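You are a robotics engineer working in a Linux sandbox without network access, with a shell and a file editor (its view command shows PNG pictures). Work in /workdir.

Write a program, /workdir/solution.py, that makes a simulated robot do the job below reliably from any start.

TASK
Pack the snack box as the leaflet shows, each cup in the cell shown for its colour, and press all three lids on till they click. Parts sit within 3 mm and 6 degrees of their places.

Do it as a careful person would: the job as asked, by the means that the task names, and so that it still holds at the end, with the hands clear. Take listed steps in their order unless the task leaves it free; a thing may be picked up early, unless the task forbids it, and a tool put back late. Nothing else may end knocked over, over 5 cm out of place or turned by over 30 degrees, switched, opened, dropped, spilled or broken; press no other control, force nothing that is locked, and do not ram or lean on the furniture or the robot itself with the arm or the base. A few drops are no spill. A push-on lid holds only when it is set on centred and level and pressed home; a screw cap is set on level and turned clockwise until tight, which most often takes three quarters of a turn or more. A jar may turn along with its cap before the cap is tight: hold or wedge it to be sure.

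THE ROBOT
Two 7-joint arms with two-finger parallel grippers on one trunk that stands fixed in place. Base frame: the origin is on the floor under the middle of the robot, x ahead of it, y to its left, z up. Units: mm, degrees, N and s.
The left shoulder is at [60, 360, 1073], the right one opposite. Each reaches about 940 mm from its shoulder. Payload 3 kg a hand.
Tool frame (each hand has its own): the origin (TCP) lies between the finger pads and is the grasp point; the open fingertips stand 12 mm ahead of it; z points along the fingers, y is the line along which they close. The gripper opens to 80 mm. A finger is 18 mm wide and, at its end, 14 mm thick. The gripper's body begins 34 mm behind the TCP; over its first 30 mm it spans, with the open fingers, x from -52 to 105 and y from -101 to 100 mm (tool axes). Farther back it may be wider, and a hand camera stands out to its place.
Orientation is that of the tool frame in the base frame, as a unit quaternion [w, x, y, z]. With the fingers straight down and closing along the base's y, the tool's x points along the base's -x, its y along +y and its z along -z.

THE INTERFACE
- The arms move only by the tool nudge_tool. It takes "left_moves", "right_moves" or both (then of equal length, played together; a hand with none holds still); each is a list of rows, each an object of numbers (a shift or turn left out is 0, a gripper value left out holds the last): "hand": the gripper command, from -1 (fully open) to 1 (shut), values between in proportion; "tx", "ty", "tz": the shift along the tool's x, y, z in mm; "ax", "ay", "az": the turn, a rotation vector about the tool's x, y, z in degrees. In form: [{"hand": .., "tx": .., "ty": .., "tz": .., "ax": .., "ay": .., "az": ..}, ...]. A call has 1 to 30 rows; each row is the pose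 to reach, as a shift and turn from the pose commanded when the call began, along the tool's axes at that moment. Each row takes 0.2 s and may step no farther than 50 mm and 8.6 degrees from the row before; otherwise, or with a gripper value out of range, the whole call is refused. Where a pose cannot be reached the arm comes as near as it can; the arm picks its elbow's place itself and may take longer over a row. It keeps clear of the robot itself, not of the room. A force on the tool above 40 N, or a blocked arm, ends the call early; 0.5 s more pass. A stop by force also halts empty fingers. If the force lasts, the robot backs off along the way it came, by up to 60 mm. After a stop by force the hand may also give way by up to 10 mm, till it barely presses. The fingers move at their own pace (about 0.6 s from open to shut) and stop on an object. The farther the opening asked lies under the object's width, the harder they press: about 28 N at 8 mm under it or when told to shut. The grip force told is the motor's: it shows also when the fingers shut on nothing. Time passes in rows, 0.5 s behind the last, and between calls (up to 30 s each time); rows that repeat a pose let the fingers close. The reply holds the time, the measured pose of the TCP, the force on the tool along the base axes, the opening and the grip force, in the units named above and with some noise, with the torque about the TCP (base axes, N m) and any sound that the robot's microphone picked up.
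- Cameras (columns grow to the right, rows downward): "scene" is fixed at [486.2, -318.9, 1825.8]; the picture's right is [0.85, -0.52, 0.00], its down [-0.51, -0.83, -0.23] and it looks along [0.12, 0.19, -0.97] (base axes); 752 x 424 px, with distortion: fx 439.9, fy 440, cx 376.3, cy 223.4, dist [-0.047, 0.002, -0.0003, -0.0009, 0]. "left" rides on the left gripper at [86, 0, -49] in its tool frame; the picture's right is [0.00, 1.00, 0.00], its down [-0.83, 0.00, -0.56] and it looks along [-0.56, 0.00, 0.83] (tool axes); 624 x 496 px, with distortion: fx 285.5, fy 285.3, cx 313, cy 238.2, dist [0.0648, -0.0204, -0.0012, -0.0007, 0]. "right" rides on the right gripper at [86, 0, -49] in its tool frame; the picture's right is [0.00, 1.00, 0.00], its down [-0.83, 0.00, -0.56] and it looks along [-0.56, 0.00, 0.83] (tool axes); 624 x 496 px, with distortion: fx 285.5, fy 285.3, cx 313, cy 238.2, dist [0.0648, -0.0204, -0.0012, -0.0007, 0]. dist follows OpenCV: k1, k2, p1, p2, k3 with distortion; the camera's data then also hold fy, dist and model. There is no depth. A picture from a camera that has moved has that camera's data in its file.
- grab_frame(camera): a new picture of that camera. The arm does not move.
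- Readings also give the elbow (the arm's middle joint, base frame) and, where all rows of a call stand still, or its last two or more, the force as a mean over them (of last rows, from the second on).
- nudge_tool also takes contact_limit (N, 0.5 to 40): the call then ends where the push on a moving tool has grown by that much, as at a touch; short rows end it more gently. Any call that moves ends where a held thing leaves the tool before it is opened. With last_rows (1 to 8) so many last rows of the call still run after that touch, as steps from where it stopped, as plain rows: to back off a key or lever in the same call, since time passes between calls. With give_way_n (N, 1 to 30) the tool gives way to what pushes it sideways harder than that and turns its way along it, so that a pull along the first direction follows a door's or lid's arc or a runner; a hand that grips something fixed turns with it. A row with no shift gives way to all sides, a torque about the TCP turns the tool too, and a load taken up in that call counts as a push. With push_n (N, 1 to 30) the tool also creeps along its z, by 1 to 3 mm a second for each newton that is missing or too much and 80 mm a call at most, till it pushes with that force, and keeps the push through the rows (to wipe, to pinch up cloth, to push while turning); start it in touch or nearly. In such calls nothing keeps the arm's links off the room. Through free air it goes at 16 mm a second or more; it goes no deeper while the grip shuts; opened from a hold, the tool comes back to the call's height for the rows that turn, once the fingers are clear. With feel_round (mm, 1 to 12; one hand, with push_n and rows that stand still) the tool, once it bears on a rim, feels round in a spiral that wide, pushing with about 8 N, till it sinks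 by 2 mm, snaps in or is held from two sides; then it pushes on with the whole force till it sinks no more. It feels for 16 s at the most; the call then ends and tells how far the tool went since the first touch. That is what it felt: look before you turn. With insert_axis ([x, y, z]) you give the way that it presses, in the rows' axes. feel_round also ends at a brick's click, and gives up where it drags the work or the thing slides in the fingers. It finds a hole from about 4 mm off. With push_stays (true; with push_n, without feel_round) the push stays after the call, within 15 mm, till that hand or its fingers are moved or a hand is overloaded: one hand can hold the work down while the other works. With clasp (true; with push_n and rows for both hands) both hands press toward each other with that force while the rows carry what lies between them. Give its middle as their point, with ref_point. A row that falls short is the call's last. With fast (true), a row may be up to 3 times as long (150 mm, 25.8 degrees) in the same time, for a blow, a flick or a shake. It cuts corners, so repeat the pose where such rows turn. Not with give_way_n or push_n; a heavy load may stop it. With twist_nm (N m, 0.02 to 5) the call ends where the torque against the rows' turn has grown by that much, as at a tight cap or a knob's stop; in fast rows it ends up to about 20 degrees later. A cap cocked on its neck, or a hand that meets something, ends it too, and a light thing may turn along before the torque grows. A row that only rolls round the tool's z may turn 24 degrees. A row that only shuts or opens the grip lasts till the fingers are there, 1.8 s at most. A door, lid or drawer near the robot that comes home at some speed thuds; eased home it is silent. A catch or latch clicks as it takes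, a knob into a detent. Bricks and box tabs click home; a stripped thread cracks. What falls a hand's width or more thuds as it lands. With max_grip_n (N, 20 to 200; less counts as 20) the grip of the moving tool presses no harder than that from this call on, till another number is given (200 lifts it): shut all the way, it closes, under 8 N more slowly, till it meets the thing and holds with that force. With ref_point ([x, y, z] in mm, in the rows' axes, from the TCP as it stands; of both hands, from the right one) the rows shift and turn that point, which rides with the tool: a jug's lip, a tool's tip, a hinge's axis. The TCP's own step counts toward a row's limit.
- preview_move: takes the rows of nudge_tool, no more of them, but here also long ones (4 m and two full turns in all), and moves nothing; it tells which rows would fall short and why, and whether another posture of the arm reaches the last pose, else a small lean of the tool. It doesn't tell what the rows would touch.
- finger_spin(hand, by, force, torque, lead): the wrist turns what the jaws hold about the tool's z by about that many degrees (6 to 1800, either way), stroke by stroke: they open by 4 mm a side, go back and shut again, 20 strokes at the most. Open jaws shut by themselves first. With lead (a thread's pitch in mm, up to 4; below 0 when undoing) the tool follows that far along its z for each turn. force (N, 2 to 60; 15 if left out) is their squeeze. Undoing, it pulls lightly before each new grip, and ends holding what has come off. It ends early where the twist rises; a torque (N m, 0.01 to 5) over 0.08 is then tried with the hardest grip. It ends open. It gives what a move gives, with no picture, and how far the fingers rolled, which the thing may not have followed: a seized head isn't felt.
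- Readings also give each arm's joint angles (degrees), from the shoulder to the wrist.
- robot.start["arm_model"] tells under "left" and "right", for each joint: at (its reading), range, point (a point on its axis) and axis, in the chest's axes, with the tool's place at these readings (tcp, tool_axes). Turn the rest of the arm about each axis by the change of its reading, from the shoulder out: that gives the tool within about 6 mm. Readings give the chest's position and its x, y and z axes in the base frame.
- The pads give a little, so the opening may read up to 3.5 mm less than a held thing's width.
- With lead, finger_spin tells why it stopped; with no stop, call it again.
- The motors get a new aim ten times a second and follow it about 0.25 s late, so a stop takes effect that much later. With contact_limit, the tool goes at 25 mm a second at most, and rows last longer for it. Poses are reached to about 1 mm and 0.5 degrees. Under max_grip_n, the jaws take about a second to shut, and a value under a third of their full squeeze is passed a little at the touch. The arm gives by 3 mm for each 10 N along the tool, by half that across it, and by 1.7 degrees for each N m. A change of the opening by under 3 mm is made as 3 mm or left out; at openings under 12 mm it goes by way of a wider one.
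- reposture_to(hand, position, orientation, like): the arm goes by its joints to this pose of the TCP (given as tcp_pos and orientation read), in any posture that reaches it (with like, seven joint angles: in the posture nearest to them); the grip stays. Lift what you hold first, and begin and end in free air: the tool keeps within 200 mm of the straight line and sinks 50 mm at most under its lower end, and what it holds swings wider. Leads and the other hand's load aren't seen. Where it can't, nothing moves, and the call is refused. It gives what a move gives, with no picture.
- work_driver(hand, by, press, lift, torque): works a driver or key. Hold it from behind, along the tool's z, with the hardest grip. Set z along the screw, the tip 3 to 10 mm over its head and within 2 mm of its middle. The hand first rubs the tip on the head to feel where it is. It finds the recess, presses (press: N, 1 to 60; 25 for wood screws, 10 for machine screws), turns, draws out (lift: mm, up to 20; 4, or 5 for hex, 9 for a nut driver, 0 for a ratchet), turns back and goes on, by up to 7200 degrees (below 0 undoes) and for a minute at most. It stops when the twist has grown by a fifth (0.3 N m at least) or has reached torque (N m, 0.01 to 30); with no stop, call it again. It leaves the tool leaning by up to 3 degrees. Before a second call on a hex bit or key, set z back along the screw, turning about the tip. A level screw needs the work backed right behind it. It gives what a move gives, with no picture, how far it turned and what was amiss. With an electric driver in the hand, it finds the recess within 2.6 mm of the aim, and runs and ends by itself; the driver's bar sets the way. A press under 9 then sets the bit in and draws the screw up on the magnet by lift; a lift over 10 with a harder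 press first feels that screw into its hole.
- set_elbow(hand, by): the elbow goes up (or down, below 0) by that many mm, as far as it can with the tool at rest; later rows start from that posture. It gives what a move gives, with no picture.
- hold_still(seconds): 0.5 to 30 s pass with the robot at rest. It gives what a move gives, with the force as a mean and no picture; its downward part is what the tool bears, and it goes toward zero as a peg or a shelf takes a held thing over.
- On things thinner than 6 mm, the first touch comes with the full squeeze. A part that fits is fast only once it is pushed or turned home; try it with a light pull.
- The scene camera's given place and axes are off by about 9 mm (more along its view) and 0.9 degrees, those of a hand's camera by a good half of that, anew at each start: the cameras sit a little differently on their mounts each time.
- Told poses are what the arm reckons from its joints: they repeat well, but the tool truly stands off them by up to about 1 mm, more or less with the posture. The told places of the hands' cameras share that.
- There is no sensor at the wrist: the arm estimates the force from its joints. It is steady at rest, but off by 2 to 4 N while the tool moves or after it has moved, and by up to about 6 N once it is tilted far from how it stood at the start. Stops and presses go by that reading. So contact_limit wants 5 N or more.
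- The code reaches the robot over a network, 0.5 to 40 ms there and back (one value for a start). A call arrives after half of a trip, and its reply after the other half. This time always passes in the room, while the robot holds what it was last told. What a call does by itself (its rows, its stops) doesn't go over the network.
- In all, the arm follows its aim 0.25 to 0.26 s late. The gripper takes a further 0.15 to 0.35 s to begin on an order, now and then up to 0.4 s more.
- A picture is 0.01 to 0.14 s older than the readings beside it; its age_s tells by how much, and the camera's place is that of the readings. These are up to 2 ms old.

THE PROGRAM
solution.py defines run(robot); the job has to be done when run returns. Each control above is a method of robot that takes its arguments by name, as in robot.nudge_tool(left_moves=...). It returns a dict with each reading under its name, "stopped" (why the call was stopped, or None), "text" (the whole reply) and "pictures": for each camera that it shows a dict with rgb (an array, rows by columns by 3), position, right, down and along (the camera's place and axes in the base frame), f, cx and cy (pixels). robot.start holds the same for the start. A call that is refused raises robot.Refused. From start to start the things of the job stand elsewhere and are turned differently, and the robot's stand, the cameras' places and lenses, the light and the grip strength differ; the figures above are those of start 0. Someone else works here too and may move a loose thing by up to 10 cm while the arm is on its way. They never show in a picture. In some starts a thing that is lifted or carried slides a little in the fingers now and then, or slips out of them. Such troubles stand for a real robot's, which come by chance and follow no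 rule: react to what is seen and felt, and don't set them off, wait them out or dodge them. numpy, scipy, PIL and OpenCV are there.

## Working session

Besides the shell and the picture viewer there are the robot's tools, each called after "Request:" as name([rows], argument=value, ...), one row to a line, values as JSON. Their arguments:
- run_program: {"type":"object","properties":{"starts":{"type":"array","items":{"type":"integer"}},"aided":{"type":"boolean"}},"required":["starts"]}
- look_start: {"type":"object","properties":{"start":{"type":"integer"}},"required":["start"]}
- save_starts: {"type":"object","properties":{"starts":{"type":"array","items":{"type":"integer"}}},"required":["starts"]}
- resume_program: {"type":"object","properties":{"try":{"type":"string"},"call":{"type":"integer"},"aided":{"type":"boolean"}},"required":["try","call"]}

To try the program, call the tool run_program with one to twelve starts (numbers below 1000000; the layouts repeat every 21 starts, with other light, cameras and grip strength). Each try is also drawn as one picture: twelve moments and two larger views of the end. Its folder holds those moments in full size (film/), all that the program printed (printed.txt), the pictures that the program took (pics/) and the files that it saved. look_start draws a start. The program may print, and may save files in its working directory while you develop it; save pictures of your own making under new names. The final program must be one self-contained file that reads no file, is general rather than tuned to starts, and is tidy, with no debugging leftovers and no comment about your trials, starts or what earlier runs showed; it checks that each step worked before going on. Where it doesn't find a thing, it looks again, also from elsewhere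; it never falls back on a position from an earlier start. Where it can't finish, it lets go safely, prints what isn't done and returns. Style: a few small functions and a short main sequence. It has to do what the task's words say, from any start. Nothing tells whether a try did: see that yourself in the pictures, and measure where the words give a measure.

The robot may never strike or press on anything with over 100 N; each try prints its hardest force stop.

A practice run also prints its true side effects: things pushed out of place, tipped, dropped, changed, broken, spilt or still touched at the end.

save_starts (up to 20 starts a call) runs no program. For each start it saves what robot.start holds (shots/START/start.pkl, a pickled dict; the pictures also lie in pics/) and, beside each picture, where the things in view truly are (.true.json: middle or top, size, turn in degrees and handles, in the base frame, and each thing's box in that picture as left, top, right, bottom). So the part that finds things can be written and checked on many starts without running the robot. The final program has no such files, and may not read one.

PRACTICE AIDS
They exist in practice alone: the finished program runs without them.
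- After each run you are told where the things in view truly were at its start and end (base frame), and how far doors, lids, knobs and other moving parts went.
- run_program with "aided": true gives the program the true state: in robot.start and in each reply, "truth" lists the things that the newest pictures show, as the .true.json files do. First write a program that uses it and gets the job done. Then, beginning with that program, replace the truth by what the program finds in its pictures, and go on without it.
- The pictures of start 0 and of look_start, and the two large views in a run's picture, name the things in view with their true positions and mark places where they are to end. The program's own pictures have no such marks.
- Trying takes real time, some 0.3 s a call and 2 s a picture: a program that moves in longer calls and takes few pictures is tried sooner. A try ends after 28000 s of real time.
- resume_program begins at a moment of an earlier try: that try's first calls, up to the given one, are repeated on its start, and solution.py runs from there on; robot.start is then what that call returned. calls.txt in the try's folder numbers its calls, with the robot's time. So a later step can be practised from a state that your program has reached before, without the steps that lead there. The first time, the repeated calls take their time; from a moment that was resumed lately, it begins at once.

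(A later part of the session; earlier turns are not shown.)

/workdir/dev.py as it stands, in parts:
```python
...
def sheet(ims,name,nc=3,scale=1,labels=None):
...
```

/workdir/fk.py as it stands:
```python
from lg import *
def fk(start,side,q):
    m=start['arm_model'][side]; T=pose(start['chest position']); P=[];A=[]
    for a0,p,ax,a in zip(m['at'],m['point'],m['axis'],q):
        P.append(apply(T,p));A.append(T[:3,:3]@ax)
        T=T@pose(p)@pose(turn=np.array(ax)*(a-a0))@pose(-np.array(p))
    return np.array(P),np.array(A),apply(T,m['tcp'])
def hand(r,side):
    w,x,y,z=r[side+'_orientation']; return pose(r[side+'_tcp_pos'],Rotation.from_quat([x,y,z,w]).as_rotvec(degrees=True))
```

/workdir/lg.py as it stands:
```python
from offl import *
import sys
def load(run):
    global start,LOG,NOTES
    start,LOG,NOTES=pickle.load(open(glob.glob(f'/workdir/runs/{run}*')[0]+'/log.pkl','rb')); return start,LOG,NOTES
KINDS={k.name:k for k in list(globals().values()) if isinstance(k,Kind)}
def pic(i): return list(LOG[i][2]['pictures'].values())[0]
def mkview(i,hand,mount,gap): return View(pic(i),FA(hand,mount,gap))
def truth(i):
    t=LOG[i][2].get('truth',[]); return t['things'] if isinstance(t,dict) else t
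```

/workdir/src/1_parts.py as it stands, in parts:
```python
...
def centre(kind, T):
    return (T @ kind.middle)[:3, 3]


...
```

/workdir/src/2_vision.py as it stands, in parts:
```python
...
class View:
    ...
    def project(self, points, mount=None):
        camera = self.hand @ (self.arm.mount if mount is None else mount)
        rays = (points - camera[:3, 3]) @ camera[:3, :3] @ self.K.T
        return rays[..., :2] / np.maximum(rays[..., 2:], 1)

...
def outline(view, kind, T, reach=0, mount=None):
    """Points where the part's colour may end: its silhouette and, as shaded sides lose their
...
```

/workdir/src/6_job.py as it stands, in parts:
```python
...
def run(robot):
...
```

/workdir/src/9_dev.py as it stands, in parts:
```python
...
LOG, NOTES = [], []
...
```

```bash
cd /workdir && cat > pr.sh <<'E'
# printed log after the preparation, without the box checks
grep -v '^ *$' runs/$1/printed.txt | awk 'f; /\] loose/{n++; if(n==2)f=1}' | grep -v -E " (box|found) box " | sed -E 's/ +/ /g; s/short divider/short/; s/long divider/long/; s/cooling block/block/; s/true-est/e/' | cut -c1-${2:-190}
E
sh pr.sh 012_start9; echo; sh pr.sh 012_start17 | grep -v -E "block|grasp"
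```

```text
[79] n11 locate short (560.6,-245.0,748.2) y0.3 t0.0 sup [0.97] off [ 1.1 -0.1 0. -0. -0. 0.4] | e [-0.6 0. -0.2] y0.0 t0
[79] grasp 0 5 2
[82] n12 pick short (560.4,-244.9,748.4) y0.3 t0.0 sup [0.97, 0.95] | e [-0.4 -0.1 -0.4] y0.0 t0
[96] short by False [ 0.4 -0.1 -0. -0.1 0.1 -0. ]
[102] n15 after short (667.5,-50.4,744.8) y34.1 t0.5 sup [0.86] off [-0.1 0. 0.8 -0. -0.5 -0. ] | e [-0.3 0.5 -0.8] y34.0 t0
[104] n16 locate short (560.2,-284.8,748.7) y0.2 t0.0 sup [0.95] off [ 0.5 0.4 -0. 0. -0. 0.2] | e [-0.2 -0.2 -0.7] y0.0 t0
[104] grasp 0 5 2
[106] n17 pick short (560.2,-285.0,749.1) y0.3 t0.0 sup [0.95, 0.97] | e [-0.2 -0. -1.1] y0.0 t0
short: TEST drop at row 10/4+16
[121] n18 search short (607.1,-92.3,740.0) y-0.0 t0.0 sup [0.0, 0.0, 0.0] | e [59.9 42.3 4. ] y34.0 t0
[121] n19 stray short (539.5,-185.4,747.6) y173.6 t97.1 sup [0.99, 1.0, 0.99] | e [0.2 0.7 1.4] y-6.0 t98
[123] n20 locate short (539.5,-184.5,749.3) y179.7 t99.1 sup [0.98] off [-0.1 -1.8 0.6 -1.9 -0. -0.9] | e [ 0.1 -0.1 0.5] y-6.0 t98
[123] handover 79.0 [70, 234, 224, 209, 15, 203, 309, 312, 171, 194, 444, 449, 363, 353, 637, 625, 70, 234, 225, 210, 104, 169, 252, 261, 108, 149, 276, 274, 116, 140, 424, 416] [ -55.9 -3.7
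[126] n21 pick short (540.2,-184.7,750.2) y171.8 t98.8 sup [0.97, 0.98] | e [-0.5 0.1 -0.5] y-6.0 t98
 [128] right t211.6 {'contact_limit': 7} [487.2, -155.7, 760.1] F [1.3, -1.0, 1.8] open 63.8 0.2 stopped in row 6 (right hand) TOUCH
short: the fingers met something
[139] n22 search short (541.8,-161.7,740.0) y-0.0 t0.0 sup [0.05, 0.04, 0.02] | e [ 0.2 0.7 -18. ] y-6.0 t98
[139] n23 stray short (539.2,-184.9,749.0) y-178.3 t99.0 sup [1.0, 0.99, 0.99] | e [0.5 0.3 0.8] y-6.0 t98
[141] n24 locate short (539.5,-184.8,749.4) y-179.5 t99.0 sup [0.98] off [ 0.3 -0.5 0. 0. -0.1 0.2] | e [0.2 0.2 0.3] y-6.0 t98
[141] handover 79.4 [95, 235, 218, 202, 15, 199, 303, 307, 171, 186, 439, 445, 361, 350, 633, 619, 71, 235, 218, 202, 104, 167, 246, 260, 109, 157, 271, 272, 116, 144, 419, 412] [-55.9 -3.7 
[144] n25 pick short (539.5,-184.9,749.2) y-178.8 t97.6 sup [0.98, 0.97] | e [ 0.2 0.2 -0.1] y-6.0 t98
 [146] right t243.6 {'contact_limit': 7} [486.4, -155.8, 761.3] F [0.8, -0.5, 0.9] open 63.8 0.0 stopped in row 5 (right hand) TOUCH
short: the fingers met something
[158] n26 search short (541.5,-161.3,740.0) y-0.0 t0.0 sup [0.05, 0.05, 0.03] | e [ 0.5 0.3 -18. ] y-6.0 t98
[158] n27 stray short (539.3,-184.8,750.0) y179.7 t99.4 sup [1.0, 0.99, 0.99] | e [ 0.3 0.2 -0.1] y-6.0 t98
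[160] n28 locate short (539.7,-185.0,749.4) y178.3 t99.0 sup [0.99] off [ 0.3 0.6 -0.1 0.4 -0.1 0.3] | e [0.1 0.4 0.4] y-6.0 t98
[160] handover 103.9 [95, 239, 226, 212, 14, 196, 310, 313, 166, 182, 445, 452, 354, 345, 637, 628, 95, 239, 226, 212, 104, 164, 244, 263, 111, 162, 270, 284, 116, 144, 422, 422] [ -56. -3.7
[163] n29 pick short (540.3,-184.7,749.4) y170.7 t97.8 sup [0.98, 0.98] | e [-0.6 0. -0.1] y-6.0 t98
 [165] right t279.9 {'contact_limit': 7} [487.5, -155.6, 761.2] F [0.3, -1.0, 1.7] open 63.8 0.1 stopped in row 5 (right hand) TOUCH
short: the fingers met something
[176] n30 search short (541.7,-161.2,740.0) y-0.0 t0.0 sup [0.05, 0.05, 0.03] | e [ 0.3 0.2 -18. ] y-6.0 t98
[176] n31 stray short (539.1,-184.7,749.4) y-179.3 t99.1 sup [1.0, 0.99, 0.99] | e [0.5 0.2 0.4] y-6.0 t98
[178] n32 locate short (539.6,-185.1,749.2) y177.6 t98.8 sup [0.99] off [ 0.5 0.2 -0.3 0.2 -0.2 0.5] | e [0.1 0.5 0.5] y-6.0 t98
[178] handover 104.2 [120, 238, 229, 216, 14, 196, 313, 314, 165, 179, 447, 453, 353, 345, 639, 630, 95, 238, 229, 216, 104, 163, 240, 266, 111, 165, 266, 287, 116, 147, 425, 424] [-56. -3.8
[181] n33 pick short (539.5,-185.0,748.7) y-178.6 t96.9 sup [0.98, 0.97] | e [0.2 0.3 0.2] y-6.0 t98
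 [183] right t311.3 {'contact_limit': 7} [486.3, -156.3, 761.4] F [0.6, -0.7, 1.4] open 64.0 0.6 stopped in row 5 (right hand) TOUCH
short: the fingers met something
[195] n34 search short (541.5,-161.2,740.0) y-0.0 t0.0 sup [0.04, 0.05, 0.03] | e [ 0.5 0.2 -18. ] y-6.0 t98
[195] n35 stray short (539.3,-184.4,748.4) y-175.7 t98.7 sup [1.0, 0.99, 0.99] | e [ 0.3 -0.2 1.3] y-6.0 t98
[197] n36 locate short (539.5,-184.8,749.1) y178.5 t99.0 sup [0.99] off [ 0.3 -0.7 -0.4 -0.3 -0.1 0.9] | e [0.1 0.2 0.6] y-6.0 t98
[197] handover 111.6 [120, 233, 231, 217, 15, 200, 314, 315, 170, 189, 448, 454, 362, 353, 640, 631, 120, 233, 231, 217, 104, 169, 245, 268, 108, 154, 270, 281, 116, 144, 428, 421] [-55.9 -6
[200] n37 pick short (539.6,-185.0,749.2) y179.2 t97.6 sup [0.98, 0.97] | e [ 0.1 0.3 -0. ] y-6.0 t98
 [202] right t347.4 {'contact_limit': 7} [482.2, -156.3, 759.3] F [-0.1, -0.1, 0.8] open 63.0 0.1 stopped in row 6 (right hand) TOUCH
short: the fingers met something
[214] n38 search short (541.7,-160.8,740.0) y-0.0 t0.0 sup [0.05, 0.05, 0.02] | e [ 0.3 -0.2 -18. ] y-6.0 t98
[214] n39 stray short (539.2,-184.7,748.3) y-176.0 t98.5 sup [1.0, 0.99, 0.99] | e [0.4 0.1 1.3] y-6.0 t98
[216] n40 locate short (539.8,-184.9,749.3) y178.8 t99.1 sup [0.99] off [ 0.6 -1. -0.2 -0.5 -0.2 0.7] | e [-0.1 0.3 0.5] y-6.0 t98
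[216] handover 113.0 [120, 241, 227, 213, 15, 193, 311, 316, 170, 185, 445, 454, 356, 346, 636, 630, 120, 241, 228, 213, 104, 169, 247, 264, 136, 160, 272, 281, 117, 149, 423, 425] [-55.9 -5
 [219] right t384.3 {'hand': 'right', 'position': [472.14016329367274, -154.63349416349843, 915.9204813213915], 'orientation': [np.float64(0.006200511018544793), np.float64(0.990325569326856
 [220] right t386.0 {} [471.9, -154.5, 803.1] F [0.7, 0.0, 1.1] open 80.0 0.0 stops so far: 1
[223] n41 pick short (539.6,-184.7,748.7) y-179.6 t97.0 sup [0.98, 0.97] | e [0.1 0. 0.2] y-6.0 t98
 [223] right t389.1 {} [472.2, -154.5, 803.4] F [0.7, 0.3, 1.8] open 63.0 0.1 stops so far: 1
 [224] right t390.4 {} [480.0, -156.2, 774.6] F [-0.4, -1.4, 1.0] open 63.0 0.1 stops so far: 1
 [225] right t392.1 {'contact_limit': 7} [483.0, -156.1, 760.3] F [-0.4, -0.6, 3.2] open 63.0 0.1 stops so far: 1 / stopped in row 6 (right hand) TOUCH
short: the fingers met something
 [226] right t393.6 {} [482.9, -156.1, 760.4] F [0.5, -0.2, 2.2] open 73.0 0.1 stops so far: 1
 [227] right t395.1 {} [470.1, -157.0, 808.8] F [0.9, -1.0, 1.1] open 73.0 0.0 stops so far: 1
 [228] right t396.0 {} [470.5, -156.6, 838.5] F [-0.5, -0.4, 0.5] open 73.0 0.1 stops so far: 1
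 [229] right t397.3 {} [470.6, -156.7, 838.4] F [-0.7, -0.4, 0.5] open 80.0 0.1 stops so far: 1
 [230] right t402.0 {} [522.9, -160.0, 931.8] F [0.5, 0.1, -0.2] open 80.0 0.0 stops so far: 1
 [231] right t403.7 {} [535.0, -161.2, 953.8] F [1.0, -0.5, -1.0] open 80.0 0.0 stops so far: 1
 [233] right t405.8 {} [536.8, -166.3, 954.0] F [0.2, 0.0, -0.4] open 80.0 0.1 stops so far: 1
 [235] right t408.2 {} [543.3, -168.0, 953.8] F [0.6, -1.6, 1.2] open 80.0 0.0 stops so far: 1
[237] n42 search short (541.6,-161.1,740.0) y-0.0 t0.0 sup [0.05, 0.04, 0.03] | e [ 0.4 0.1 -18. ] y-6.0 t98
[237] n43 stray short (539.2,-184.7,748.0) y-176.8 t98.5 sup [1.0, 0.99, 0.99] | e [0.4 0.1 1.5] y-6.0 t98
 [237] right t416.6 {} [546.9, -141.3, 882.6] F [-0.2, -1.1, 1.5] open 80.0 0.1 stops so far: 1
[240] n44 locate short (539.6,-184.6,749.1) y178.4 t98.9 sup [0.99] off [ 0.4 -1.1 -0.1 -0.4 -0.2 0.7] | e [0.1 0. 0.6] y-6.0 t98
[240] handover 120.5 [120, 236, 229, 215, 15, 199, 314, 312, 171, 190, 449, 452, 359, 349, 641, 629, 120, 237, 230, 216, 129, 167, 251, 266, 135, 154, 277, 276, 116, 144, 426, 423] [-55.9 -6
 [240] right t423.6 {} [447.1, -152.7, 837.2] F [-0.5, -0.9, 2.0] open 80.0 0.0 stops so far: 1
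 [241] right t424.8 {} [447.8, -152.6, 790.6] F [0.3, -0.5, 2.5] open 80.0 0.0 stops so far: 1
[243] n45 pick short (539.8,-184.7,749.4) y179.7 t97.9 sup [0.98, 0.97] | e [-0.1 0. -0.1] y-6.0 t98
 [243] right t426.4 {} [447.9, -152.7, 790.7] F [0.2, -0.8, 1.2] open 63.0 0.1 stops so far: 1
 [244] right t427.7 {} [469.4, -155.3, 768.4] F [-0.3, -0.9, 0.4] open 63.0 0.0 stops so far: 1
 [245] right t429.3 {'contact_limit': 7} [480.2, -155.7, 757.7] F [-0.3, -0.7, 2.0] open 63.0 0.0 stops so far: 2, the hardest at 40 N / stopped in row 6 (right hand): the force on the tool 
short: stopped in row 6 (right hand): the force on the tool passed its limit at 40 N (the readings are from after the stop); the commanded pose is now the measured one
Stopped, as the short could not be packed. Not done: short divider, block, cooling block, cooling block, long, olive cup, cheese cup, cucumber cup, pepper cup, hummus pot, hummus pot, dip li
 [246] right t430.8 {} [480.2, -155.7, 757.7] F [-0.3, -0.7, 2.0] open 73.0 0.1 stops so far: 2, the hardest at 40 N
 [247] right t432.3 {} [444.6, -153.0, 792.9] F [-0.5, 0.3, 2.3] open 73.0 0.1 stops so far: 2, the hardest at 40 N
 [248] left t433.2 {} [588.6, 345.8, 970.2] F [-1.3, -0.1, 0.4] open 79.7 0.0 stops so far: 2, the hardest at 40 N
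 [249] right t434.3 {} [444.8, -153.1, 837.5] F [0.3, -0.7, 0.6] open 73.0 0.3 stops so far: 2, the hardest at 40 N
 [250] right t438.6 {} [588.8, -353.1, 970.4] F [0.7, 0.5, 1.4] open 73.0 0.0 stops so far: 2, the hardest at 40 N
cpu 86.128229094 

[79] n11 locate short (594.2,-210.6,748.8) y3.8 t0.0 sup [0.96] off [ 0.8 1.2 0. 0. -0. 0.1] | e [-0.2 -1.4 -0.8] y3.0 t0
[81] n12 pick short (594.6,-210.4,749.0) y3.7 t0.0 sup [0.96, 1.0] | e [-0.6 -1.6 -1. ] y3.0 t0
[95] short by False [-0.1 -0.1 -0.5 -0.1 0.1 -0.1]
[102] n15 after short (636.6,-17.5,744.0) y-62.4 t0.2 sup [0.93] off [-0.4 0.1 -0. -0.1 0.2 0. ] | e [ 0.4 -1.4 0. ] y117.0 t0
[104] n16 locate short (596.7,-250.6,748.8) y3.8 t0.0 sup [0.97] off [ 0.6 1.1 -0. 0. -0. 0.1] | e [-0.7 -1.4 -0.8] y3.0 t0
[107] n17 pick short (596.9,-250.3,748.9) y3.7 t0.0 sup [0.95, 1.0] | e [-0.9 -1.7 -0.9] y3.0 t0
short: TEST drop at row 1/4+20
[122] n18 search short (602.0,-236.1,740.0) y-0.0 t0.0 sup [0.0, 0.0, 0.2] | e [ -6. -15.9 8. ] y3.0 t0
[122] n19 stray short (596.3,-250.7,748.7) y3.9 t0.0 sup [0.99, 1.0, 0.95] | e [-0.3 -1.3 -0.7] y3.0 t0
[124] n20 locate short (596.0,-250.8,748.7) y4.0 t0.0 sup [0.95] off [-0.3 -0. -0. -0. -0. 0.1] | e [-0. -1.2 -0.7] y3.0 t0
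[126] n21 pick short (597.1,-250.1,747.8) y3.9 t0.0 sup [0.94, 1.0] | e [-1.1 -1.9 0.2] y3.0 t0
[140] short by False [ 0. 0.4 0. -0.2 -0. 0. ]
[147] n24 after short (695.4,13.3,745.7) y-62.2 t0.9 sup [0.93] off [-0.2 -0. 1.7 -0. 0.9 0. ] | e [-0.5 -1.9 -1.7] y118.0 t0
[173] short by False [-1.2 0.2 -2.8 -0.2 0.5 -0. ]
[194] short by False [ 0.2 -0.3 -0.7 -0.2 -0.2 0.2]
[223] short by False [-0.1 -0.1 -0. -0.1 -0.1 -0.1]
[234] n49 locate long (631.8,-168.3,748.2) y3.8 t0.0 sup [1.0] off [ 1. 0.7 -0.1 -0. -0. 0.2] | e [-0.8 -0.7 0.1] y3.0 t0
[237] n50 pick long (631.7,-168.2,748.4) y3.6 t0.0 sup [1.0, 1.0] | e [-0.7 -0.8 -0.1] y3.0 t0
long: TEST drop at row 3/4+10
[252] n51 search long (643.6,-114.2,740.0) y-0.0 t0.0 sup [0.0, 0.0, 0.0] | e [-11.6 -53.8 14.2] y2.0 t4
[252] n52 stray long (631.1,-167.6,753.1) y3.0 t0.0 sup [1.0, 1.0, 1.0] | e [ 0.9 -0.4 1.1] y2.0 t4
[254] n53 locate long (629.3,-167.2,753.1) y2.0 t0.0 sup [1.0] off [-1.7 0.5 -0. -0. -0. -1. ] | e [ 2.7 -0.8 1.2] y2.0 t4
[257] n54 pick long (597.0,-165.0,753.9) y2.2 t7.4 sup [0.96, 1.0] | e [34.5 -1.3 0.5] y2.0 t4
 [270] right t454.2 {'contact_limit': 7} [668.7, -4.2, 800.8] F [-0.8, -1.2, 0.3] open 2.6 29.8 stopped in row 4 (right hand) TOUCH
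[271] short by True [ 0.2 0.6 -14.8 -0.1 -0. -0.1]
long: it does not go into its place
 [274] right t462.4 {'contact_limit': 7} [598.9, -168.2, 775.3] F [1.5, 0.4, 1.6] open 2.6 29.5 stopped in row 13 (right hand) TOUCH
[285] n56 search long (598.9,-168.2,740.0) y-0.0 t0.0 sup [0.38, 0.02, 0.01] | e [35.1 2.2 13.2] y2.0 t3
[285] n57 stray long (632.7,-163.2,754.8) y2.2 t4.1 sup [1.0, 1.0, 0.99] | e [ 0.5 -2.3 -1.5] y2.0 t3
[287] n58 locate long (608.4,-163.1,757.7) y2.1 t6.8 sup [1.0] off [-24.4 1.1 1.4 3.6 -0.1 0.1] | e [24.7 -1.5 -4.4] y2.0 t3
[290] n59 pick long (616.2,-160.0,744.6) y1.7 t6.9 sup [0.93, 0.9] | e [18.2 -4.4 8.7] y2.0 t3
 [303] right t510.0 {'contact_limit': 7} [668.8, -4.0, 792.8] F [-1.2, -1.3, 2.1] open 2.6 29.9 stopped in row 6 (right hand) TOUCH
[304] short by True [ 0.2 0.3 -6.8 -0.2 -0.2 -0. ]
[310] n62 after long (668.2,-5.9,750.3) y-151.8 t8.0 sup [0.24] off [ -0.1 0.2 -13.7 -0. 8. 0.1] | e [17.5 9.8 34.1] y28.0 t7
long: it does not sit in its place
[317] n63 search long (668.1,-4.7,740.0) y-0.0 t0.0 sup [0.09, 0.08, 0.08] | e [15.9 7.7 44.2] y28.0 t7
[317] n64 stray long (686.2,3.9,784.1) y28.4 t7.3 sup [1.0, 0.97, 0.97] | e [-0.7 0.1 0.2] y28.0 t7
[321] n67 locate long (686.4,4.4,784.6) y28.3 t7.2 sup [0.99] off [ 0.5 0.4 0.5 -0.2 0.1 -0. ] | e [-0.9 -0.5 -0.3] y28.0 t7
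[323] n68 pick long (686.5,4.1,782.4) y-151.8 t6.3 sup [1.0, 0.99] | e [-1.2 -0.2 2. ] y28.0 t7
[338] short by False [-0.2 -0.1 0.1 -0.3 -0.1 -0. ]
[344] n71 after long (669.3,-6.5,765.2) y-152.2 t0.1 sup [1.0] off [-0.1 0.1 1.2 0. -0.1 -0. ] | e [-0.3 0.4 -0.9] y-152.0 t0
[349] n74 locate olive cup (551.4,-395.6,751.2) y0.0 t0.0 sup [1.0] off [-1.4 0.5 -0.3 0. -0. 0. ] | e [-0.4 -0.4 -3.2] y19.0 t0
[351] n75 pick olive cup (551.0,-395.0,749.0) y50.0 t0.0 sup [1.0, 0.88] | e [-0. -1. -1.] y19.0 t0
olive cup: TEST drop at row 14/4+23
[366] n76 search olive cup (672.3,-144.9,740.0) y-0.0 t0.0 sup [0.01, 0.01, 0.0] | e [ 5.7 -40.1 14. ] y-45.0 t73
[366] n77 stray olive cup (656.7,-193.2,771.5) y81.8 t81.5 sup [0.82, 1.0, 0.63] | e [ 1.4 -0.5 1.2] y-45.0 t73
[368] n78 locate olive cup (659.9,-191.8,766.4) y99.5 t70.9 sup [0.88] off [ 0.6 -5.6 2.8 -10.9 2.1 0.2] | e [-0.5 -2.6 2.4] y-45.0 t73
[368] handover 164.8 [152, 150, 150, 378, 153, 242, 359, 466] [ 0. 0. 14. 78. 86.5 -55.5] [ 0. 0. 47.4 -0. -160. -0. ] [ 0. 0. 0. 0. 0. -84.1] [560. -4.8 930. 32.8 27.4 143.7]
[371] n79 pick olive cup (659.6,-191.7,769.6) y98.3 t72.1 sup [0.81, 0.75] | e [-0.7 -2. -0.3] y-45.0 t73
olive cup: the right arm falls short of a pose
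[383] n80 search olive cup (676.6,-184.5,740.0) y-0.0 t0.0 sup [0.62, 0.57, 0.49] | e [ 1.4 -0.5 14. ] y-44.0 t73
[383] n81 stray olive cup (659.5,-192.9,769.6) y131.8 t73.5 sup [1.0, 0.97, 0.79] | e [-0.6 -1. 0.2] y-44.0 t73
[385] n82 locate olive cup (660.1,-192.2,764.0) y129.3 t70.1 sup [0.88] off [-0.1 -5.6 -0.8 -3.3 2.2 0. ] | e [-0.6 -2.2 4.5] y-44.0 t73
[385] handover 163.9 [228, 140, 174, 413, 204, 232, 365, 497] [ 0. 0. 14. 98.1 91.1 -51.2] [ 0. 0. 48. -0. -145. -0.] [ 0. 0. 0. -0. -0. -94.3] [560. -4.8 930. 30.5 5. 153.4]
[388] n83 pick olive cup (659.6,-192.4,769.8) y131.6 t73.3 sup [0.76, 0.82] | e [-0.7 -1.4 -0.1] y-44.0 t73
olive cup: the right arm falls short of a pose
[400] n84 search olive cup (678.6,-184.0,740.0) y-0.0 t0.0 sup [0.52, 0.53, 0.52] | e [ 2.4 -4. 13. ] y-43.0 t75
[400] n85 stray olive cup (660.4,-195.5,770.7) y115.6 t80.2 sup [1.0, 0.98, 0.81] | e [ 0.9 -1.4 0.5] y-43.0 t75
[402] n86 locate olive cup (661.3,-194.1,765.8) y115.2 t74.2 sup [0.85] off [ 0.8 -5. 0.5 -5.9 0.5 0. ] | e [ 0.5 -2.8 3.2] y-43.0 t75
[402] handover 202.3 [208, 181, 151, 408, 184, 197, 359, 552] [ -0. 0. 14. 91.3 91.2 -51.9] [ 0. 0. 47.9 -0. -150. -0. ] [ 0. 0. 0. -0. -0. -90.1] [560. -4.8 930. 31.3 12. 149.6]
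Stopped, as the fallen olive cup is out of the hands' reach. Not done: olive cup, cheese cup, cucumber cup, pepper cup, hummus pot, hummus pot, dip lid, dip lid, box lid
cpu 69.608413757 
```

```bash
cd /workdir && cat > show.py <<'E'
# python3 show.py run:n[:k] ... -> tmp/a.jpg, crops round the noted pose
from fk import *
ims=[];lab=[];cur=None
for a in sys.argv[1:]:
    run,n,*k=a.split(':')
    if run!=cur: start,LOG,NOTES=load(run); cur=run
    what,name,T,vs=NOTES[int(n)]; kind=KINDS[name]
    for j in ([int(k[0])] if k else range(len(vs))):
        v=mkview(*vs[j]); s=1.5
        im=cv2.resize(v.rgb*1.15,None,fx=s,fy=s,interpolation=cv2.INTER_CUBIC)
        for p in outline(v,kind,T)[1][::2]: cv2.circle(im,tuple(np.round((p+.5)*s-.5).astype(int).tolist()),1,(1,0,1),-1)
        u=np.clip((v.project(centre(kind,T))*s).astype(int),0,[int(624*s),int(496*s)]); h=200
        ims.append(u8(np.pad(im,((h,h),(h,h),(0,0)))[u[1]:u[1]+2*h,u[0]:u[0]+2*h])); lab.append(f"{run[4:]} {n} {what}")
sheet(ims,'a.jpg',min(4,len(ims)),1,lab)
E
python3 show.py 012_start9:19 012_start9:21:1 012_start17:77 012_start17:79:1
```

```text
(no output)
```

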